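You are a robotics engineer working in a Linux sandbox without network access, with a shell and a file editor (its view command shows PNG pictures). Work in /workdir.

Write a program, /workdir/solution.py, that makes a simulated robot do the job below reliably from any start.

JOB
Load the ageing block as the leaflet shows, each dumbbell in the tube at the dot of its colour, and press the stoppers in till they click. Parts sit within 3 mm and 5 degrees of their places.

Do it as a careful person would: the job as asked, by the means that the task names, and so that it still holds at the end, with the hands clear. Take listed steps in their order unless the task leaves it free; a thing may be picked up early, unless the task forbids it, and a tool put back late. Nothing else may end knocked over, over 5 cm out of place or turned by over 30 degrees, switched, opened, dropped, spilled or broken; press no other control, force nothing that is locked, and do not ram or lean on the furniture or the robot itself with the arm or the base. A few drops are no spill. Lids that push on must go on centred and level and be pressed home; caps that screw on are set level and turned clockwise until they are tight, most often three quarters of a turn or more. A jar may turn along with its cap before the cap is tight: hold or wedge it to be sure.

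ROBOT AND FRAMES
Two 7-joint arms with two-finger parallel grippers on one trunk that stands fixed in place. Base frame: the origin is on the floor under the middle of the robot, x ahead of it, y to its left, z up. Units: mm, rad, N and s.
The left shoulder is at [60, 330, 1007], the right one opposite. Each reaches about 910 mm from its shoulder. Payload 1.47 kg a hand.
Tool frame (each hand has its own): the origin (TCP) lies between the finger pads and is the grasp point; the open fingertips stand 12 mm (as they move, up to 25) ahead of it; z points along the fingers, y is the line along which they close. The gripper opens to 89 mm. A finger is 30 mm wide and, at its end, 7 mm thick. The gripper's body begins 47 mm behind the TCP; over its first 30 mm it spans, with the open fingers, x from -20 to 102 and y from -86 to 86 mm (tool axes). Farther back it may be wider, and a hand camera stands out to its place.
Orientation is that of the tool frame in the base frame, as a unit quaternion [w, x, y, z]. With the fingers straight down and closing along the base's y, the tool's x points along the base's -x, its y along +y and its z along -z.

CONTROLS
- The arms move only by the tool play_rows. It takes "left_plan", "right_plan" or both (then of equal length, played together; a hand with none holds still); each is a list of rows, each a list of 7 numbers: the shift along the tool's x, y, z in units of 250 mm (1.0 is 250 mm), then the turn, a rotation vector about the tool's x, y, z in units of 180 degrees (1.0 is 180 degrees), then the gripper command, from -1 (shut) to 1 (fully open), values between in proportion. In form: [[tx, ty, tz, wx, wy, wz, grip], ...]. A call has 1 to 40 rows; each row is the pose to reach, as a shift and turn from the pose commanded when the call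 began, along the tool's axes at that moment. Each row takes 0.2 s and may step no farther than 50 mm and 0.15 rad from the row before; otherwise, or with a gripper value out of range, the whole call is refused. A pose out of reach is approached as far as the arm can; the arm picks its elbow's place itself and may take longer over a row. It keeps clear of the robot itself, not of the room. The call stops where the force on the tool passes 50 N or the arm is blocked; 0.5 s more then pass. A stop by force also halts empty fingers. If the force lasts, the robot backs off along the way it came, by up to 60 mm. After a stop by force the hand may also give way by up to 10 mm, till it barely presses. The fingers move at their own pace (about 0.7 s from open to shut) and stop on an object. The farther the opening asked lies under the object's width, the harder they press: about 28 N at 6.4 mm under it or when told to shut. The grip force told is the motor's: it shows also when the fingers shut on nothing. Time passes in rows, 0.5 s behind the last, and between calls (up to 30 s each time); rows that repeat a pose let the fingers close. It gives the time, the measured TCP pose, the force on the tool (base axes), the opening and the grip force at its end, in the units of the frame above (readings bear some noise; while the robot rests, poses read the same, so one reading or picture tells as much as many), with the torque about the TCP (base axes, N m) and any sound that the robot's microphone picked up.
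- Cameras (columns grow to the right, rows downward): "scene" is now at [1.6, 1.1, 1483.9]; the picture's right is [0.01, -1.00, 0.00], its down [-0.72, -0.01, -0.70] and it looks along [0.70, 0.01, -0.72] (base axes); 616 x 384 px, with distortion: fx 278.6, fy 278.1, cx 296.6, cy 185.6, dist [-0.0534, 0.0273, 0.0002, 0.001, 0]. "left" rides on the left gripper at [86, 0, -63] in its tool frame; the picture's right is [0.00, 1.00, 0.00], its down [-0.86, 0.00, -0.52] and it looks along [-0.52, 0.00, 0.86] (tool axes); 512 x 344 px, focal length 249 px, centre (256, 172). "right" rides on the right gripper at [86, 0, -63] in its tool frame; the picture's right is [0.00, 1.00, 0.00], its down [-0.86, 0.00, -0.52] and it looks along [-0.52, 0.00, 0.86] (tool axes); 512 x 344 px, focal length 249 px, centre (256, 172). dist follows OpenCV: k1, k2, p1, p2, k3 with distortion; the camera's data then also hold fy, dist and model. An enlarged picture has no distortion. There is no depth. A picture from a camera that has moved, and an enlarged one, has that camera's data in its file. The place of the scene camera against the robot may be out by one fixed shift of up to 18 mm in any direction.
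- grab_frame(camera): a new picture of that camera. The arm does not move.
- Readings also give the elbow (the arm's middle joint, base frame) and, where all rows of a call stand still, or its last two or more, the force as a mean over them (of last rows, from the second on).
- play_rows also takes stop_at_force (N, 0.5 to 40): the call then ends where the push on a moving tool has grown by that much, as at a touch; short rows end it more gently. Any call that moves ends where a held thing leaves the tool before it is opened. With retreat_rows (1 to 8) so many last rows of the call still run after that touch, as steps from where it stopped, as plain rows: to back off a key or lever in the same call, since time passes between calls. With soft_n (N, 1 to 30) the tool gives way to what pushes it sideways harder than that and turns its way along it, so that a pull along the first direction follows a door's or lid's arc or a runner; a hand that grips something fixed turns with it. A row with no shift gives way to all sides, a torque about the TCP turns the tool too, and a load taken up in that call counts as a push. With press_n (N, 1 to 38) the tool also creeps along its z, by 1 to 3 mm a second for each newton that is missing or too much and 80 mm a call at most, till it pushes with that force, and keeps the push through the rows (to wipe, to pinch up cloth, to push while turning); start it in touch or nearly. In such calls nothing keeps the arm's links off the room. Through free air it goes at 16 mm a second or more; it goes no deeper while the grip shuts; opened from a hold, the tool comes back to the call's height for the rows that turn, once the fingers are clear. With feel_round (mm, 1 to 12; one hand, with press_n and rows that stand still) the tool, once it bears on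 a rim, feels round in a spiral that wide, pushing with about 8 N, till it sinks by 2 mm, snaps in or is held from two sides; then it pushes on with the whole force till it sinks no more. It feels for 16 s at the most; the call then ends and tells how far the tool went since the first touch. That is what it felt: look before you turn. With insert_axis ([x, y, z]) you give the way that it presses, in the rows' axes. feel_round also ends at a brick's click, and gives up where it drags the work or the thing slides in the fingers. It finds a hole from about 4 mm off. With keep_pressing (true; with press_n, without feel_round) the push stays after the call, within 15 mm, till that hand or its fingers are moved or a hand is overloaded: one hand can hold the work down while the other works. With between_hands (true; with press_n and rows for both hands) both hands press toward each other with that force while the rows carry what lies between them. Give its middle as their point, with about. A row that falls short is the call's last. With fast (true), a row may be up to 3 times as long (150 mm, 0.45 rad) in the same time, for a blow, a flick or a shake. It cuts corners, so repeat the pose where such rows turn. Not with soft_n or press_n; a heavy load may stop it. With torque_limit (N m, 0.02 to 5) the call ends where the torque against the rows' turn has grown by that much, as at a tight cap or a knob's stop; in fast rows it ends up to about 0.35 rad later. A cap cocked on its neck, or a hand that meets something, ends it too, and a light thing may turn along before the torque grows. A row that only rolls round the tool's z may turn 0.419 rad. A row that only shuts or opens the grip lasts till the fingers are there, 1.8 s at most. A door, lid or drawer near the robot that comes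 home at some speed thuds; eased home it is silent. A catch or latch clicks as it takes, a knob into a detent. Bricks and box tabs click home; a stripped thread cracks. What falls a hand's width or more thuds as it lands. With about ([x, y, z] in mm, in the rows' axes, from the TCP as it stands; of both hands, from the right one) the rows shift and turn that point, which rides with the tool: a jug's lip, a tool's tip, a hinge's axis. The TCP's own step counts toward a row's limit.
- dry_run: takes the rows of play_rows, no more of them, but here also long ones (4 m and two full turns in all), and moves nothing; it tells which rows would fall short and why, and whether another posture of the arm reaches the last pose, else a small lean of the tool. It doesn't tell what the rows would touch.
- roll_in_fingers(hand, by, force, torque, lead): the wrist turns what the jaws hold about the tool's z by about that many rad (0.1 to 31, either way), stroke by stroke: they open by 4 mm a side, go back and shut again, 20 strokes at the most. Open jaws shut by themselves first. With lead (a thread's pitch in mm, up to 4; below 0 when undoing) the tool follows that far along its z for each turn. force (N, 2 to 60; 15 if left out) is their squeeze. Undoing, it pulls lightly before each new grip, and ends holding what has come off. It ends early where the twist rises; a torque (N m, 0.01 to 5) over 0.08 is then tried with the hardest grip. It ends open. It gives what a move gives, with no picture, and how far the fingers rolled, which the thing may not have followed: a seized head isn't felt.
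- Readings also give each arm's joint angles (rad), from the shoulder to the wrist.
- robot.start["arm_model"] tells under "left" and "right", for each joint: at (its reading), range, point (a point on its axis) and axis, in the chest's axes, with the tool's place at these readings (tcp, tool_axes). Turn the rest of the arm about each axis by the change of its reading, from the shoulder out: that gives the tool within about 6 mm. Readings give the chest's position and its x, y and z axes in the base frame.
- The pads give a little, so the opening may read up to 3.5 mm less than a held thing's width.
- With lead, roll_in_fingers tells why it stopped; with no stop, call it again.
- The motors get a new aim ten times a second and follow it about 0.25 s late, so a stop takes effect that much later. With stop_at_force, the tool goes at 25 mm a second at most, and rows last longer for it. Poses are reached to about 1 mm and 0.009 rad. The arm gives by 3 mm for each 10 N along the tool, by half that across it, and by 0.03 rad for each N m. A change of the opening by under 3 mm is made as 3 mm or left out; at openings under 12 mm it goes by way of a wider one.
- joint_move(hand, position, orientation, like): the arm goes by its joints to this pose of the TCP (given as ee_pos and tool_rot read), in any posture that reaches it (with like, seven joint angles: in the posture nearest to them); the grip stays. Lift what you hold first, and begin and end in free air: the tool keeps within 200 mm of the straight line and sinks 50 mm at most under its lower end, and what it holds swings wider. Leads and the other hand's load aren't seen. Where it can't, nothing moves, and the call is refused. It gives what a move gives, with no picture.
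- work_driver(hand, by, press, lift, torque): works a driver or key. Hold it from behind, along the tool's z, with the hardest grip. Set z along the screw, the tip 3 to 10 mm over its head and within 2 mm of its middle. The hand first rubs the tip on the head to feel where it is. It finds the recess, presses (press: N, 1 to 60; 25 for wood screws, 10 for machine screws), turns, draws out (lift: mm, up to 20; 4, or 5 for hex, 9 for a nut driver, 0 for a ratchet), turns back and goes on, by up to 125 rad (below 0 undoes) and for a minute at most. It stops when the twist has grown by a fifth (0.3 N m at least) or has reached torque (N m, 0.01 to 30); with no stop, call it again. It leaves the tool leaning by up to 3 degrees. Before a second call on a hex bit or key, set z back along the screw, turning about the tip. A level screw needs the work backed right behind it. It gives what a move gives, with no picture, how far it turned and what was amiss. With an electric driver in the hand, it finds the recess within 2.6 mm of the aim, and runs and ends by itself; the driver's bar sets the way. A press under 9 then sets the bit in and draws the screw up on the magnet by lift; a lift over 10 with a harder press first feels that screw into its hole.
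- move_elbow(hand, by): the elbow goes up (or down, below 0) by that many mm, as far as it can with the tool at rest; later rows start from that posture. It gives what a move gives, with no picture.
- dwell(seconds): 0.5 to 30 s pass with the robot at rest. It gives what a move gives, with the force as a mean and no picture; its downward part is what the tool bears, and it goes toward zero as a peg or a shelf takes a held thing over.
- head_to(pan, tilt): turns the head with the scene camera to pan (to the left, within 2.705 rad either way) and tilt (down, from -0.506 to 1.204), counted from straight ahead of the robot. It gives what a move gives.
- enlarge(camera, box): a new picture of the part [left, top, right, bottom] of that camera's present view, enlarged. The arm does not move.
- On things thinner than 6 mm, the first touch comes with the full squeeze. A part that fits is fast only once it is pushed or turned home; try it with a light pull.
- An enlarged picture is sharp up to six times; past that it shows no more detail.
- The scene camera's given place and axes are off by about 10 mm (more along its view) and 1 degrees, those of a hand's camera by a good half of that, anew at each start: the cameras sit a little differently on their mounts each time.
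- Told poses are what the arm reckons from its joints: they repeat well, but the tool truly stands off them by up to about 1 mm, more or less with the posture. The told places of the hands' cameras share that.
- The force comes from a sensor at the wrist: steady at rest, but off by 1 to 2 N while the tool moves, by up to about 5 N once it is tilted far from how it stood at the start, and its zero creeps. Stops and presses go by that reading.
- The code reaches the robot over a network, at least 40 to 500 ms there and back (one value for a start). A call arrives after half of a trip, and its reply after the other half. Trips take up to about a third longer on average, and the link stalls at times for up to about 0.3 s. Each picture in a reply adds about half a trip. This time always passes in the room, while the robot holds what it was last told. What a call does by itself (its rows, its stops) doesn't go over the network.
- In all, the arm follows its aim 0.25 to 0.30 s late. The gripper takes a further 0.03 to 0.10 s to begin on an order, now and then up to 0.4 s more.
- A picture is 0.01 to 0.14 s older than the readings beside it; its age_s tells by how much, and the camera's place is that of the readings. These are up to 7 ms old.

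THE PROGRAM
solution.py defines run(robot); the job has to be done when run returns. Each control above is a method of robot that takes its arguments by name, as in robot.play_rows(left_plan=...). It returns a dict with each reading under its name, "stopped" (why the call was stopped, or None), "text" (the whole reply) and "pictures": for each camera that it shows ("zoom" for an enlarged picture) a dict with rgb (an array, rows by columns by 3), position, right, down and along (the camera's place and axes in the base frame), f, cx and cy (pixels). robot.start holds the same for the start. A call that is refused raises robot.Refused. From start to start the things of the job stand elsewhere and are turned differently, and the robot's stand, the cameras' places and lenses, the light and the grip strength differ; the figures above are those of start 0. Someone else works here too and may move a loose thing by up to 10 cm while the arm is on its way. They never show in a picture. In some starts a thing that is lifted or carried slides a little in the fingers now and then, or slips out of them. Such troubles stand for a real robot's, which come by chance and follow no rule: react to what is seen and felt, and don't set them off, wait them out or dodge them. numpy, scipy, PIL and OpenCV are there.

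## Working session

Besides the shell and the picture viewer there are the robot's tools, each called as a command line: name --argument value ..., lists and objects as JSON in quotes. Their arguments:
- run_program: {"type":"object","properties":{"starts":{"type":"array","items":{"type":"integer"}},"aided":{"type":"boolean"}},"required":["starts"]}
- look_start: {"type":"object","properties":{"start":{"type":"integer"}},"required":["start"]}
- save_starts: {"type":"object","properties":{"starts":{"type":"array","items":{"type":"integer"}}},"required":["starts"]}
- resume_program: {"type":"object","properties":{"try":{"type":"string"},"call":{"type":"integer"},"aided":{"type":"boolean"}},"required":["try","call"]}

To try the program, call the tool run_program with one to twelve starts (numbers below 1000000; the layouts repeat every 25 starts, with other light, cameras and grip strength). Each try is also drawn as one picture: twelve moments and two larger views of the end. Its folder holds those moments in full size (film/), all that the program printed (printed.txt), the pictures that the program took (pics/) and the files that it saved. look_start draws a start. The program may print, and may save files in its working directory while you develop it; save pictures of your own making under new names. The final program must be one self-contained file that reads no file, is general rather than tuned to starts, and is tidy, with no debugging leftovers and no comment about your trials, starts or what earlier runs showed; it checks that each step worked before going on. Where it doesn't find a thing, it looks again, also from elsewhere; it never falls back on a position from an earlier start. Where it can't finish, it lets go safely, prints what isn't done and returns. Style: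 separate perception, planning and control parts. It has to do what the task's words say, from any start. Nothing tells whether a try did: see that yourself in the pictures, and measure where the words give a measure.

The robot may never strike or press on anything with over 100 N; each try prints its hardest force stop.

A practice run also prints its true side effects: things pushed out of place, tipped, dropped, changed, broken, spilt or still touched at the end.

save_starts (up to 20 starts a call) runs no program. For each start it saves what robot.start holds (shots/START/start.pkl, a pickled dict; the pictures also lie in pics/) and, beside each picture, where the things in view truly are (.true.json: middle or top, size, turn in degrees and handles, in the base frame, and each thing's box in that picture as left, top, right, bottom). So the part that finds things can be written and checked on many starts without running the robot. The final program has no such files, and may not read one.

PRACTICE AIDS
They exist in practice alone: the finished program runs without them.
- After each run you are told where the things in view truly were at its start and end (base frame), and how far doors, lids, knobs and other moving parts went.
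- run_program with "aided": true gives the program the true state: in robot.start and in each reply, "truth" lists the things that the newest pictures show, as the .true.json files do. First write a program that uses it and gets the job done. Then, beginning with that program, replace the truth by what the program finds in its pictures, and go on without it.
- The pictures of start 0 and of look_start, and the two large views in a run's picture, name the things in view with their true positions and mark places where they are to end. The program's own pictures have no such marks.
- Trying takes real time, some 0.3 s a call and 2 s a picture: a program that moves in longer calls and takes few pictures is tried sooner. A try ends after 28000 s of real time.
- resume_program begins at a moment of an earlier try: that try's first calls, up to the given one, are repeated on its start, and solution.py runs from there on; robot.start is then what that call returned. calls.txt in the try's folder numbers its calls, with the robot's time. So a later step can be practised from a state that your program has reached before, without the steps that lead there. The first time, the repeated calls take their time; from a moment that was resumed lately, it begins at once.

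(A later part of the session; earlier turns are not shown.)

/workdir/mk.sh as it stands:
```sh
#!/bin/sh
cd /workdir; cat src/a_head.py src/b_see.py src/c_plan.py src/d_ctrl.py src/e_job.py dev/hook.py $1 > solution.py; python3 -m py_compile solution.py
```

```bash
cd /workdir; ./mk.sh; wc src/*.py dev/hook.py; cat src/a_head.py
```

```text
  104   400  3199 src/a_head.py
  231  1537 12494 src/b_see.py
  244  1586 12637 src/c_plan.py
  126   558  5529 src/d_ctrl.py
  434  2122 20723 src/e_job.py
   93   284  4905 dev/hook.py
 1232  6487 59487 total
import itertools
from contextlib import contextmanager, suppress
from dataclasses import dataclass, field, replace

import cv2
import numpy as np
from scipy import ndimage
from scipy.optimize import least_squares, linear_sum_assignment
from scipy.spatial.transform import Rotation

UP = np.array([0.0, 0.0, 1.0])
FLAT = np.array([1.0, 1.0, 0.0])
SIDES = ("left", "right")


def turn(vector):
    return Rotation.from_rotvec(vector).as_matrix()


def turn_vector(matrix):
    return Rotation.from_matrix(matrix).as_rotvec()


def level(angle):
    """Horizontal unit vector(s) at an angle from the base's x axis."""
    return np.stack([np.cos(angle), np.sin(angle), np.zeros_like(angle)], axis=-1)


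def wrapped(angle, period=2 * np.pi):
    return (angle + period / 2) % period - period / 2


def flat_distance(a, b):
    return np.linalg.norm((np.asarray(a) - b)[..., :2], axis=-1)


@dataclass(frozen=True)
class Pose:
    position: np.ndarray
    axes: np.ndarray

    def shifted(self, shift):
        return Pose(self.position + shift, self.axes)

    def point(self, offset):
        return self.position + self.axes @ offset

    def at_height(self, height):
        return self.shifted((height - self.position[2]) * UP)

    @property
    def heading(self):
        return np.arctan2(self.axes[0, 1], -self.axes[1, 1])

    def turned(self, vector, about):
        return Pose(about + turn(vector) @ (self.position - about), turn(vector) @ self.axes)

    def towards(self, other, share):
        swing = turn_vector(self.axes.T @ other.axes)
        return Pose(self.position + share * (other.position - self.position), self.axes @ turn(share * swing))


def row(xs, y):
    return np.array([[x, y, 0.0] for x in xs])


def in_base(place, points):
    """Points given in a thing's own axes, for that thing at a place (x, y, z, yaw)."""
    return points @ turn(place[3] * UP).T + place[:3]


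@dataclass(frozen=True, eq=False)
class Kind:
    """One kind of part. Heights count from the bench; slots and seats lie in the axes of board and block."""
    name: str
    width: float
    length: float
    grip_depths: tuple
    board: str
    slots: np.ndarray
    stock_top: float
    holder_top: float
    seats: np.ndarray
    seated_top: float
    mouth: float


BLOCK_TOP = 50.0
BOARD_SIZE = np.array([220.0, 160.0])
HOLES = row((-98, -48, 2, 52), 8)
DOTS = row((-98, -48, 2, 52), -26)
COLUMNS = (-81, -27, 27, 81)

TUBE = Kind("tube", 30, 100, (30, 22, 16), "rack", row(COLUMNS, 44), 108, 31, HOLES, 108, BLOCK_TOP)
DUMBBELL = Kind("dumbbell", 12.3, 75, (8,), "rack", row(COLUMNS, -35), 83, 25, HOLES, 86.5, 108)
STOPPER = Kind("stopper", 34, 26, (11, 9), "tray", row(COLUMNS, -32), 34, 8, HOLES, 122.5, 108)
VENT = Kind("vent pipe", 7, 65, (17,), "tray", row((-90, -46, -2, 42), 44), 76, 41, HOLES, 159.5, 122.5)
THERMOMETER = Kind("thermometer", 36, 73, (10, 8), "tray", row((86,), 44), 82, 41, row((103.3,), 8), 82, BLOCK_TOP)
KINDS = (TUBE, DUMBBELL, STOPPER, VENT, THERMOMETER)
DUMBBELL_THICKNESS = 3.0

FULL_OPENING = 88.8
MOUNT = Pose(np.array([86.0, 0.0, -63.5]), np.array([[0, -0.8563, -0.5165], [1, 0, 0], [0, -0.5165, 0.8563]]))
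FOCAL, FRAME = 249.0, np.array([512.0, 344.0])
```

```bash
cd /workdir; cat src/b_see.py
```

```text
# ---------------------------------------------------------------- perception

def level_grid(centre, half, step):
    ticks = np.arange(-half, half + 1) * step
    return centre + np.stack(np.broadcast_arrays(ticks[:, None], ticks[None], 0.0), -1)


class View:
    """A picture, with the told place of its camera put right by a shift and a turn in the camera's axes."""

    def __init__(self, picture, correction=np.zeros(6)):
        self.rgb = np.asarray(picture["rgb"], np.float32)
        self.tones = np.log(self.rgb + 20)
        self.focal, self.centre = picture["f"], np.array([picture["cx"], picture["cy"]]) - 0.5
        axes = Rotation.from_matrix(np.column_stack([picture["right"], picture["down"], picture["along"]]))
        self.told = Pose(np.array(picture["position"], float), axes.as_matrix())
        self.correct(correction)

    def correct(self, correction):
        self.position = self.told.position + self.told.axes @ correction[:3]
        self.axes = self.told.axes @ turn(correction[3:])

    def project(self, points):
        seen = (points - self.position) @ self.axes
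        return seen[..., :2] / np.maximum(seen[..., 2:], 1) * self.focal + self.centre

    def shows(self, pixels, margin=2):
        return ((pixels > margin) & (pixels < np.array(self.rgb.shape[1::-1]) - 1 - margin)).all(-1)

    def sample(self, image, pixels):
        return cv2.remap(image, pixels.astype(np.float32), None, cv2.INTER_LINEAR, borderMode=cv2.BORDER_REPLICATE)

    def colour(self, points):
        return np.median(self.sample(self.rgb, self.project(points)[None])[0], axis=0)

    def edge_map(self, centre, half, step):
        """Edge directions (as doubled angles) on a level square round the centre, fading where edges are weak."""
        pixels = self.project(level_grid(centre, half, step))
        coarseness = step * self.focal / max(self.position[2] - centre[2], 50)
        plan = self.sample(cv2.GaussianBlur(self.tones, (0, 0), max(0.6 * coarseness, 0.6)), pixels)
        slope = cv2.Scharr(plan, -1, 0, 1, scale=1 / 32) + 1j * cv2.Scharr(plan, -1, 1, 0, scale=1 / 32)
        power = (abs(slope) ** 2).mean(-1)
        around = cv2.GaussianBlur(power, (0, 0), 1.5)
        doubled = (slope ** 2).mean(-1) / (0.5 * (power + around) + FAINT_EDGE ** 2) * self.shows(pixels)
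        return np.dstack([doubled.real, doubled.imag]).astype(np.float32)

    def edges(self, shape, reach):
        """For each point of a shape the nearest clear edge across it: its pixel, its normal and if there is one."""
        pixels = self.project(shape.points)
        tangent = self.project(shape.points + 0.5 * np.cross(UP, shape.normals)) - pixels
        tangent /= np.linalg.norm(tangent, axis=1, keepdims=True) + 1e-9
        normal = tangent @ [[0, -1], [1, 0]]
        normal *= np.sign((normal * (self.project(shape.points + 0.5 * shape.normals) - pixels)).sum(1))[:, None]
        ticks = np.arange(-int(reach) - 4, int(reach) + 4.1, 0.5)
        lines = pixels[:, None] + normal[:, None] * ticks[:, None]
        profile = np.mean([self.sample(self.rgb, lines + tangent[:, None] * k) for k in (-1.5, 0, 1.5)], 0)
        slope = ndimage.gaussian_filter1d(profile, 2, axis=1, order=1, mode="nearest") * 2
        rise = np.where(shape.bright[:, None], -slope.mean(2), np.sqrt((slope ** 2).mean(2)))
        peaks = (rise >= np.roll(rise, 1, 1)) & (rise > np.roll(rise, -1, 1)) & (abs(ticks) <= reach) & (rise > 1)
        best = np.argmax(peaks * rise * np.exp(-(ticks / reach) ** 2), 1).clip(1, len(ticks) - 2)
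        before, at, after = (rise[np.arange(len(best)), best + k] for k in (-1, 0, 1))
        offset = ticks[best] + 0.25 * (before - after) / np.minimum(before - 2 * at + after, -1e-6)
        return pixels + normal * offset[:, None], normal, peaks.any(1) & self.shows(pixels, reach + 2)


@dataclass(frozen=True)
class Shape:
    """Level outlines as points with outward normals; `bright` marks those that are brighter inside."""
    points: np.ndarray
    normals: np.ndarray
    bright: np.ndarray

    def __add__(self, other):
        return Shape(*map(np.concatenate, zip(vars(self).values(), vars(other).values())))

    def at(self, place, growth=0.0):
        """The shape at a place (x, y, z, yaw), its outlines moved outward by the growth."""
        points = self.points + self.normals * np.reshape(growth, (-1, 1))
        return Shape(in_base(place, points), self.normals @ turn(place[3] * UP).T, self.bright)


def rings(radius, centres=np.zeros(3), count=36, bright=False):
    normals = level(np.arange(count) * 2 * np.pi / count)
    points = (np.reshape(centres, (-1, 1, 3)) + radius * normals).reshape(-1, 3)
    return Shape(points, np.resize(normals, points.shape), np.full(len(points), bright))


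def boxes(length, width, centres=np.zeros(3), spacing=5.0, bright=False):
    points, normals = [], []
    for side, (out, along) in enumerate([(length, width), (width, length)] * 2):
        normal, count = level(side * np.pi / 2), max(int(along / spacing), 1)
        ticks = (np.arange(count) - (count - 1) / 2) * along / (count + 1)
        points += list(normal * out / 2 + np.cross(UP, normal) * ticks[:, None])
        normals += [normal] * count
    points = (np.reshape(centres, (-1, 1, 3)) + points).reshape(-1, 3)
    return Shape(points, np.resize(normals, points.shape), np.full(len(points), bright))


def search(view, shape, centre, span, step, yaws=(0.0,), taken=()):
    """The place within a span of the centre, and off the taken ones, where the shape meets most edges; its score."""
    size = int(np.linalg.norm(shape.points[:, :2], axis=1).max() / step) + 2
    moves = int(span / step) + 1
    layers = {height: view.edge_map(centre + height * UP, size + moves, step) for height in set(shape.points[:, 2])}
    grid = level_grid(centre, moves, step)
    barred = np.any([flat_distance(grid, centre) > span] + [flat_distance(grid, other) < 15 for other in taken], 0)
    best = (-np.inf, None)
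    for yaw in yaws:
        turned, score = shape.at(np.array([0, 0, 0, yaw])), -2.0 * barred
        cells = np.round(turned.points[:, :2] / step).astype(int) + size
        doubled = level(2 * np.arctan2(turned.normals[:, 1], turned.normals[:, 0]))[:, :2]
        for height, edge_map in layers.items():
            pattern, own = np.zeros((2 * size + 1, 2 * size + 1, 2), np.float32), shape.points[:, 2] == height
            np.add.at(pattern, tuple(cells[own].T), doubled[own])
            score = score + cv2.matchTemplate(edge_map, pattern, cv2.TM_CCORR) / len(cells)
        if score.max() > best[0]:
            best = score.max(), np.r_[grid.reshape(-1, 3)[score.argmax()], yaw]
    return best[1], best[0]


def edge_misses(view, shape, edges):
    pixels, normals, found = edges
    return ((view.project(shape.points) - pixels) * normals).sum(1)[found]


def refine(view, shape, place, free=(0, 1, 3)):
    """Fits the free ones of x, y, z and yaw to the edges near the shape; the place and the share that fits."""
    freedom = np.eye(4)[list(free)] * [1, 1, 1, 0.01]
    change = np.zeros(len(free) + 1)
    for reach in (5, 3, 2):
        edges = view.edges(shape.at(place + change[1:] @ freedom, change[0]), reach)

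        def misses(trial):
            return np.r_[edge_misses(view, shape.at(place + trial[1:] @ freedom, trial[0]), edges),
                         trial[0] * 2, trial[1:] * 0.02]

        fit = least_squares(misses, change, loss="cauchy", f_scale=reach / 4)
        change = fit.x
    return place + change[1:] @ freedom, (abs(fit.fun[:-len(change)]) < 1).sum() / len(shape.points)


def calibrate(views, places):
    """From several views of the block: the correction of the camera's mount, the block's place and the misfit."""
    edges = [view.edges(BLOCK_FACE.at(place), 2.5) for view, place in zip(views, places)]
    start = np.r_[np.zeros(6), places[0], 0, 0, np.zeros(6 * len(views))]
    spread = np.r_[6, 6, 10, [0.012] * 3, 50, 50, 30, 1, 1, 1, np.tile([0.25] * 3 + [0.0007] * 3, len(views))]

    def misses(state):
        face, parts = BLOCK_FACE.at(state[6:10], np.where(BLOCK_FACE.bright, *state[10:12])), []
        for view, found, wobble in zip(views, edges, state[12:].reshape(-1, 6)):
            view.correct(state[:6] + wobble)
            parts.append(edge_misses(view, face, found))
        return np.concatenate(parts + [(state - start) / spread * 0.6])

    fit = least_squares(misses, start, loss="soft_l1", x_scale=spread)
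    fit = least_squares(misses, fit.x, loss="cauchy", f_scale=0.7, x_scale=spread)
    return fit.x[:6], fit.x[6:10], np.median(abs(fit.fun[:-len(start)]))


def match_colours(first, second):
    """For each colour of the first set the index of its like in the second."""
    hues = []
    for colours in (first, second):
        tones = np.log(np.array(colours) + 10)
        tones -= tones.mean(1, keepdims=True)
        tones -= tones.mean(0)
        hues.append(tones / np.linalg.norm(tones, axis=1, keepdims=True))
    return linear_sum_assignment(hues[0] @ hues[1].T, maximize=True)[1].tolist()


def see_fixture(view, name, spot):
    """The place of the block, the rack or the tray anywhere near a spot, or None."""
    rough, score = search(view, FIXTURES[name], spot, 170, 3, ALL_ROUND)
    place, share = refine(view, FIXTURES[name], rough)
    rivals = [search(view, shape, place[:3], 6, 3, [place[3]])[1] for other, shape in FIXTURES.items() if other != name]
    log('  see', name, place, '%.2f %.2f' % (score, share), np.array(rivals))
    return place if score > max(0.5, *rivals) and share > 0.55 else None


def follow_fixture(view, name, known):
    """A fixture's place measured anew, or None if it isn't where it was."""
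    rough, score = search(view, FIXTURES[name], known[:3], 6, 2, known[3] + np.radians([-2, 0, 2]))
    elsewhere = search(view, FIXTURES[name], known[:3], 120, 2, known[3] + np.radians(np.arange(-30, 31, 2)))[1]
    place, share = refine(view, FIXTURES[name], rough)
    log('  track', name, place - known, '%.2f/%.2f %.2f' % (score, elsewhere, share))
    return place if score > max(0.3, elsewhere - 0.07) and share > 0.3 else None


def see_part(view, kind, top, span, yaw=0.0, taken=()):
    """The top of an upright part near where it is expected, or None."""
    rough, score = search(view, TOPS[kind], top, span, 0.4 if span < 30 else 0.8, [yaw], taken)
    place, share = refine(view, TOPS[kind], rough, free=(0, 1))
    log('  locate', kind.name, place[:3] - top, '%.2f %.2f' % (score, share))
    return place[:3] if score > 0.45 else None


def see_dumbbell(view, middle):
    """Looking down a tube: the dumbbell's top and the way that it leans (zero if it stands), or None."""
    grid = level_grid(middle, 46, 0.25)
    tones = cv2.GaussianBlur(view.sample(view.tones, view.project(grid)), (0, 0), 2)
    inside = flat_distance(grid, middle) < 11.3
    hues = (tones - tones.mean(-1, keepdims=True))[inside]
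    hues -= np.median(hues, 0)
    strength = np.linalg.norm(hues, axis=1)
    own = hues[strength > np.percentile(strength, 93)].mean(0)
    likeness = hues @ own / (own @ own)
    offset = grid[inside][likeness > 0.55].mean(0) - middle
    log('  dumbbell', own, offset, (likeness > 0.55).sum() / 16)
    if np.linalg.norm(own) < 0.06:
        return None
    if np.linalg.norm(offset) < 4.3:
        return middle + offset, np.zeros(3)
    place = search(view, TOPS[DUMBBELL], middle + LEANING_TOP * offset / np.linalg.norm(offset), 1.5, 0.3, ALL_ROUND[:72])[0]
    across = level(place[3] + np.pi / 2)
    return place[:3], across * np.sign(across @ offset)


FAINT_EDGE = 0.012
LEANING_TOP = 9.2
ALL_ROUND = np.radians(np.arange(0, 360, 2.5))
BLOCK_FACE = boxes(250, 80, BLOCK_TOP * UP, bright=True) + rings(9, DOTS + BLOCK_TOP * UP, 24)
BOARD = boxes(*BOARD_SIZE, 8 * UP) + boxes(90.5, 13, [-60, -72, 8])
FIXTURES = {"block": BLOCK_FACE + rings(16.3, HOLES + BLOCK_TOP * UP, 16),
            "rack": BOARD + boxes(210, 44, [0, 44, 30.5]) + boxes(21.5, 14, DUMBBELL.slots + 24.5 * UP, 3),
            "tray": BOARD + boxes(210, 28, [0, 44, 41]) + rings(17, STOPPER.slots + 34 * UP, 12)}
TOPS = {TUBE: rings(15, count=48) + rings(13, count=48) + rings(15.2, [-8 * UP, -16 * UP], 48),
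        DUMBBELL: boxes(12.4, 3.1, spacing=0.6),
        STOPPER: rings(17, -UP, 48) + rings(5.65) + rings(4, -1.65 * UP),
        VENT: rings(3.5, count=24) + rings(1.8, count=24) + rings(7.5, -22 * UP, 24),
        THERMOMETER: rings(16.5, count=60, bright=True)}
```

```bash
cd /workdir; cat src/c_plan.py
```

```text
# ------------------------------------------------------------------ planning

SHOULDERS = {"left": np.array([60.0, 330.0, 1007.0]), "right": np.array([60.0, -330.0, 1007.0])}
ARM_SPAN, WRIST_LENGTH, WRIST_OFFSET = 648.8, 247.0, 76.0
PAD_HALF_WIDTH = 15.0
TILTS = np.radians([12, 22, 31, 40, 48, 55, 62, 68, 74, 80])
HEADINGS = np.radians(np.arange(-130, 131, 5.0))
PLUMB_VIEW = np.radians(31)
SPARE_TO_TAKE, SPARE_TO_LEAVE = 11.0, 4.0
UNFIT = 100.0


def tool_axes(heading, tilt):
    """Fingers lean from straight down towards the heading and close along a level line."""
    along = np.sin(tilt) * level(heading) - np.cos(tilt) * UP
    top = np.cos(tilt) * level(heading) + np.sin(tilt) * UP
    return np.column_stack([top, np.cross(along, top), along])


def finger_length(opening):
    """How far the fingertips stand ahead of the TCP."""
    return 55 * np.sqrt(1 - (opening / 110 - 0.149) ** 2) - 30


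def grip_offset(width, depth, tilt):
    """The TCP against an upright part's top, (ahead, up), with the pads' low corner `depth` under that top."""
    tip = finger_length(width)
    corner_ahead = tip * np.sin(tilt) - PAD_HALF_WIDTH * np.cos(tilt)
    corner_below = tip * np.cos(tilt) + PAD_HALF_WIDTH * np.sin(tilt)
    return -max(corner_ahead, -5.0), corner_below - depth


def hand_outline(opening, tilt):
    """Rows (ahead, up, inner, outer) from the TCP that trace the hand, grown by the room it needs."""
    gap, tip = opening / 2, finger_length(opening)
    boxes = [(-15, 15, tip - 9, tip, gap, gap + 7), (-15, 15, tip - 40, tip - 9, gap, gap + 14),
             (-17, 17, tip - 52, tip - 40, gap - 4, gap + 26), (-17, 17, tip - 64, tip - 52, gap - 8, gap + 40),
             (-17, 17, tip - 90, tip - 64, 0, gap + 53), (-23, 106, -77, -44, 0, 57), (-44, 106, -115, -74, 0, 60),
             (-52, 52, -200, -115, 0, 60), (-75, 75, -300, -200, 0, 75)]
    rows = []
    for x0, x1, z0, z1, inner, outer in boxes:
        share = np.linspace(0, 1, 13)
        x = np.r_[np.full(13, x0), x0 + share * (x1 - x0), np.full(13, x1)]
        z = np.r_[z0 + share * (z1 - z0), np.full(13, z1), z0 + share * (z1 - z0)]
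        rows.append(np.column_stack([x * np.cos(tilt) + z * np.sin(tilt), x * np.sin(tilt) - z * np.cos(tilt),
                                     np.full(39, inner), np.full(39, outer)]))
    return np.vstack(rows)


def reach_margin(side, positions, headings, tilt):
    """How much farther the arm could stretch with the TCP at these places."""
    along = np.sin(tilt) * level(headings) - np.cos(tilt) * UP
    wrist = positions - WRIST_LENGTH * along - SHOULDERS[side]
    axial = (wrist * along).sum(-1)
    radial = np.sqrt(np.maximum((wrist ** 2).sum(-1) - axial ** 2, 0))
    return ARM_SPAN - np.hypot(radial - WRIST_OFFSET, axial)


@dataclass
class Obstacles:
    """Upright columns (x, y, top, radius) on the bench, and the leaflet that leans back behind the block."""
    columns: np.ndarray
    bench: float
    leaflet: np.ndarray

    def clearance(self, positions, headings, tilt, opening):
        ahead, up, inner, outer = hand_outline(opening, tilt).T
        forward, sideways = level(headings), level(headings + np.pi / 2)
        height = positions[:, 2:] + up
        room = height.min(1) - self.bench - 14
        for column in self.columns:
            offset = column[:3] - positions
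            along = (offset * forward).sum(1)[:, None] - ahead
            across = abs((offset * sideways).sum(1))[:, None]
            beside = np.hypot(along, np.maximum(np.maximum(inner - across, across - outer), 0)) - column[3]
            room = np.minimum(room, np.maximum(beside, height - column[2]).min(1))
        x = positions[:, :1] + forward[:, :1] * ahead + abs(sideways[:, :1]) * outer
        y = positions[:, 1:2] + forward[:, 1:2] * ahead
        before = self.leaflet[0] + 0.6 * (height - self.bench) - x
        return np.minimum(room, np.maximum(before, abs(y - self.leaflet[1]) - outer - 270).min(1))


@dataclass
class Layout:
    """Where block, rack and tray stand, which parts are still in stock and which are loaded."""
    places: dict = field(default_factory=dict)
    stock: dict = field(default_factory=lambda: {(kind, slot): point + kind.stock_top * UP
                                                 for kind in KINDS for slot, point in enumerate(kind.slots)})
    loaded: set = field(default_factory=set)

    @property
    def bench(self):
        return self.places["block"][2]

    def stock_top(self, kind, slot):
        return in_base(self.places[kind.board], self.stock[kind, slot])

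    def note_stock(self, kind, slot, top):
        place = self.places[kind.board]
        self.stock[kind, slot] = (top - place[:3]) @ turn(place[3] * UP)

    def seat_top(self, kind, seat):
        return in_base(self.places["block"], kind.seats[seat] + kind.seated_top * UP)

    def obstacles(self, without=()):
        tops = [(self.stock_top(*part), part[0].width) for part in self.stock if part[0].board in self.places]
        tops += [(self.seat_top(*part), part[0].width) for part in self.loaded]
        columns = [[*top, width / 2] for top, width in tops if all(flat_distance(top, spot) > 5 for spot in without)]
        for name, place in self.places.items():
            y, top, radius = {"block": (0, BLOCK_TOP, 42), "rack": (44, 31, 24), "tray": (44, 41, 20)}[name]
            columns += [[*point, radius] for point in in_base(place, row(range(-90, 91, 30), y) + top * UP)]
        return Obstacles(np.array(columns), self.bench, self.leaflet_foot())

    def leaflet_foot(self):
        """The nearest that the leaflet can stand: just behind whatever lies before it."""
        outlines = np.vstack([in_base(place, FIXTURES[name].points) for name, place in self.places.items()])
        middle = self.places["block"][1]
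        return np.array([outlines[abs(outlines[:, 1] - middle) < 200, 0].max() + 8, middle])


@dataclass(frozen=True)
class Grasp:
    """A way to hold a part: `headings` are those at its slot and at its goal, `height` is its top's on the way."""
    side: str
    width: float
    depth: float
    tilt: float
    height: float = 0.0
    headings: tuple = ()
    cost: float = 0.0

    def positions(self, tops, headings):
        ahead, up = grip_offset(self.width, self.depth, self.tilt)
        return tops + ahead * level(headings) + up * UP

    def pose(self, top, stage):
        return Pose(self.positions(top, self.headings[stage]), tool_axes(self.headings[stage], self.tilt))

    def raised(self, top, stage):
        return self.pose(np.r_[top[:2], self.height], stage)


def heading_costs(grasp, top, spare, headings, heights, obstacles):
    """Costs of holding a part at a place, by carrying height and heading: UNFIT and more where the hand can't."""
    positions = grasp.positions(top, headings)
    low = reach_margin(grasp.side, positions, headings, grasp.tilt)
    high = reach_margin(grasp.side, positions + (heights - top[2])[:, None, None] * UP, headings, grasp.tilt)
    reach = np.minimum(low, high + 5)
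    room = np.full(len(headings), -9.0)
    room[low > 0] = obstacles.clearance(positions[low > 0], headings[low > 0], grasp.tilt, grasp.width + spare)
    outward = top - SHOULDERS[grasp.side]
    askew = abs(wrapped(headings - np.arctan2(outward[1], outward[0])))
    cost = np.maximum(45 - reach, 0) ** 2 / 100 + np.maximum(5 - room, 0) ** 2 + askew ** 2
    return cost + UNFIT * ((reach < 5) | (room < 1) | (askew > np.radians(115)))


def way_is_clear(grasp, kind, source, goal, obstacles):
    """Whether the hand and the part, even if it has slid down in the fingers, pass over everything."""
    tops = np.linspace(np.r_[source[:2], grasp.height], np.r_[goal[:2], grasp.height], 40)
    headings = np.linspace(*grasp.headings, 40)
    in_the_way = obstacles.columns[obstacles.columns[:, 2] > grasp.height - kind.length - grasp.depth - 8]
    return (all(flat_distance(tops, column[:3]).min() > column[3] + kind.width / 2 + 12 for column in in_the_way)
            and obstacles.clearance(grasp.positions(tops, headings), headings, grasp.tilt, grasp.width).min() > 10)


def plan_grasps(layout, kind, slot, goal):
    """Ways to take a part from its slot and bring its top to the goal, best first."""
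    source = layout.stock_top(kind, slot)
    obstacles = layout.obstacles(without=(source, goal))
    lowest = layout.bench + kind.mouth
    floors = np.linspace(max(obstacles.columns[:, 2].max(), lowest), lowest, 3)
    holds = [(kind.width, HEADINGS, HEADINGS, 0)]
    if kind is DUMBBELL:
        yaws = np.array([[layout.places[name][3]] for name in (kind.board, "block")]) + [0, np.pi]
        holds = [(kind.width, *wrapped(yaws + np.pi / 2), 0), (DUMBBELL_THICKNESS, *wrapped(yaws), 40)]
    grasps = []
    for side, tilt, (rank, depth), (width, first, second, handicap) in itertools.product(
            SIDES, TILTS, enumerate(kind.grip_depths), holds):
        grasp, heights = Grasp(side, width, depth, tilt), floors + 12 + depth + kind.length
        costs = (heading_costs(grasp, source, SPARE_TO_TAKE, first, heights, obstacles)[:, :, None]
                 + heading_costs(grasp, goal, SPARE_TO_LEAVE, second, heights, obstacles)[:, None]
                 + 0.3 * (first[:, None] - second) ** 2)
        for height, table in zip(heights, costs):
            if table.min() < UNFIT:
                i, j = np.unravel_index(table.argmin(), table.shape)
                cost = table.min() + handicap + 2 * rank + 8 * (tilt - PLUMB_VIEW) ** 2 + (heights[0] - height) / 20
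                grasps.append(replace(grasp, height=height, headings=(first[i], second[j]), cost=cost))
    return [grasp for grasp in sorted(set(grasps), key=lambda grasp: grasp.cost)[:20]
            if way_is_clear(grasp, kind, source, goal, obstacles)]


def plan_order(layout):
    """The leaflet's order; the thermometer comes earlier only where the loaded tubes would shut the hand out."""
    others = KINDS[:-1]
    for count in range(len(others), -1, -1):
        loaded = set(itertools.product(others[:count], range(len(HOLES))))
        then = replace(layout, loaded=loaded, stock={part: top for part, top in layout.stock.items() if part not in loaded})
        if plan_grasps(then, THERMOMETER, 0, layout.seat_top(THERMOMETER, 0)):
            return others[:count] + (THERMOMETER,) + others[count:]
    return KINDS


def plan_view(side, target, distance, obstacles, swing=0.0, plumb=False):
    """A pose that aims the hand's camera at the target from above, or holds it plumb over the target; its cost."""
    outward = target - SHOULDERS[side]
    wished = np.arctan2(outward[1], outward[0]) + swing
    best = (None, np.inf)
    for tilt in TILTS[TILTS < np.radians(60 if plumb else 75)]:
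        axes = np.array([tool_axes(heading, tilt) for heading in HEADINGS])
        positions = target - axes @ MOUNT.position + distance * (UP if plumb else -axes @ MOUNT.axes[:, 2])
        cost = (wrapped(HEADINGS - wished) ** 2 + 3 * (tilt - PLUMB_VIEW) ** 2
                + np.maximum(35 - reach_margin(side, positions, HEADINGS, tilt), 0) / 10
                + np.maximum(15 - obstacles.clearance(positions, HEADINGS, tilt, FULL_OPENING), 0))
        if cost.min() < best[1]:
            best = Pose(positions[cost.argmin()], axes[cost.argmin()]), cost.min()
    return best


def plan_calibration(side, target, obstacles):
    """Views of the target that differ in heading, roll, tilt and place."""
    first, left, right = (plan_view(side, target, 240, obstacles, swing)[0] for swing in (0, -0.8, 0.8))
    forward, sideways = level(first.heading), first.axes[:, 1]
    return [first, first.shifted(60 * sideways), first.turned(0.4 * forward, target), left,
            first.turned(0.2 * sideways, target), right, first.turned(-0.4 * forward, target),
            first.shifted(-60 * sideways), first.shifted(40 * UP - 50 * forward)]


def plan_counter_shift(loads, drifts, load):
    """The shift that cancels the hand's drift at a load, from its drifts at the loads so far."""
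    return -load * np.dot(loads, drifts) / (np.dot(loads, loads) + 4)


def swing_between(first, second):
    """A pose halfway between two that turns through the robot's front, never round its back."""
    middle = (first.heading + second.heading) / 2
    ends = [pose.turned((middle - pose.heading) * UP, pose.position) for pose in (first, second)]
    return ends[0].towards(ends[1], 0.5)


def backed_off(pose, height):
    """The pose drawn back along the fingers till it is at least that high."""
    return pose.shifted(pose.axes[:, 2] * max(height - pose.position[2], 0) / pose.axes[2, 2])
```

```bash
cd /workdir; cat src/d_ctrl.py
```

```text
# ------------------------------------------------------------------- control

READY_POSTURE = [0.0, -0.3, 0.0, 1.3, 0.0, 1.0, 0.0]
PARKED = {side: Pose(np.array([430.0, y, 1170.0]), tool_axes(0.0, PLUMB_VIEW)) for side, y in zip(SIDES, (380, -380))}
CLEAR_HEIGHT = 1060.0
WORK_SPOT = np.array([640.0, 0.0, 830.0])
MOST_ROWS = 40
ATTEMPTS = 4
PRESS_OPENING = 14.0
SIDE_GIVE = 0.5


class Setback(Exception):
    """A step didn't work out; it may be tried again."""


class Arm:
    """One arm with its gripper and camera: moves in base coordinates and keeps the latest readings."""

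    def __init__(self, robot, side):
        self.robot, self.side = robot, side
        self.note(robot.start)
        self.grip = self.opening
        self.correction = np.zeros(6)
        self.parked = False

    def note(self, reply):
        w, x, y, z = reply[f"{self.side}_tool_rot"]
        self.pose = Pose(np.array(reply[f"{self.side}_ee_pos"], float), Rotation.from_quat([x, y, z, w]).as_matrix())
        self.force = np.array(reply.get(f"{self.side}_mean force", reply[f"{self.side}_contact_force"]), float)
        self.opening = reply[f"{self.side}_opening"]
        self.text = reply.get("text", "")
        self.stopped = reply.get("stopped")

    def rows(self, path):
        command = float(np.clip(2 * self.grip / FULL_OPENING - 1, -1, 1))
        return {f"{self.side}_plan": [[*(self.pose.axes.T @ (pose.position - self.pose.position) / 250).tolist(),
                                       *(turn_vector(self.pose.axes.T @ pose.axes) / np.pi).tolist(), command]
                                      for pose in path]}

    def play(self, path, **options):
        self.parked = False
        self.note(self.robot.play_rows(**self.rows(path), **options))
        return not self.stopped and "out of reach" not in self.text

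    def can_follow(self, path):
        return "fall short" not in self.robot.dry_run(**self.rows(path))["text"]

    def move(self, goal, step=35.0, **options):
        """Goes to a pose on a straight line; False if the arm was stopped or fell short."""
        while True:
            angle = np.linalg.norm(turn_vector(self.pose.axes.T @ goal.axes))
            count = int(max(np.linalg.norm(goal.position - self.pose.position) / step, angle / 0.13)) + 1
            path = [self.pose.towards(goal, (k + 1) / count) for k in range(min(count, MOST_ROWS))]
            arrived = self.play(path, **options)
            if count <= MOST_ROWS or not arrived:
                return arrived

    def go(self, *poses, **options):
        for pose in poses:
            if not self.move(pose, **options):
                raise Setback(self.stopped or "the arm fell short")

    def settle(self, pose):
        """Goes to a pose and takes up what the arm then stands off it."""
        for _ in range(4):
            if (np.linalg.norm(pose.position - self.pose.position) < 0.35
                    and np.linalg.norm(turn_vector(self.pose.axes.T @ pose.axes)) < 0.004):
                break
            self.go(pose)

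    def feel_down(self, goal, force):
        """Sinks slowly until it is at the goal or meets something; tells how far above the goal it ends."""
        self.move(goal, step=2.5, stop_at_force=force)
        return self.pose.position[2] - goal.position[2]

    def creep(self, *shifts):
        """Makes small shifts slowly and evenly, then rests so that the force is a mean."""
        path = [self.pose]
        for shift in shifts:
            count, begin = min(int(np.linalg.norm(shift) / 0.8) + 1, 30), path[-1]
            path += [begin.shifted(shift * (k + 1) / count) for k in range(count)]
        self.play(path[1:] + path[-1:] * 3)

        self.grip = opening
        self.play([self.pose])

    def rest_force(self):
        self.play([self.pose] * 3)
        return self.force

    def swing_to(self, pose, **options):
        """Travels over the bench."""
        if abs(pose.heading - self.pose.heading) > np.pi / 2:
            self.go(swing_between(self.pose, pose), **options)
        self.go(pose, **options)

    def park(self):
        """Draws back to the side, into the posture from which the bench is easiest to reach."""
        if not self.parked:
            self.move(backed_off(self.pose, CLEAR_HEIGHT))
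            self.grip = FULL_OPENING
            with suppress(Setback):
                self.swing_to(PARKED[self.side])
            self.unfold()

    def unfold(self):
        x, y, z, w = Rotation.from_matrix(PARKED[self.side].axes).as_quat().tolist()
        with suppress(self.robot.Refused):
            self.note(self.robot.joint_move(hand=self.side, position=PARKED[self.side].position.tolist(),
                                            orientation=[w, x, y, z], like=READY_POSTURE))
        self.parked = True

    def look(self):
        return View(self.robot.grab_frame(camera=self.side)["pictures"][self.side], self.correction)

    def look_closely(self, point, size):
        """An enlarged picture of about that many mm round a point."""
        seen = (point - self.pose.position - self.pose.axes @ MOUNT.position) @ self.pose.axes @ MOUNT.axes
        half = np.clip(size / 2 / seen[2] * FOCAL, 29, FRAME[1] / 2 - 1) * FRAME / FRAME[1]
        middle = np.clip(seen[:2] / seen[2] * FOCAL + FRAME / 2, half, FRAME - half)
        reply = self.robot.enlarge(camera=self.side, box=np.r_[middle - half, middle + half].tolist())
        return View(reply["pictures"]["zoom"], self.correction)
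```

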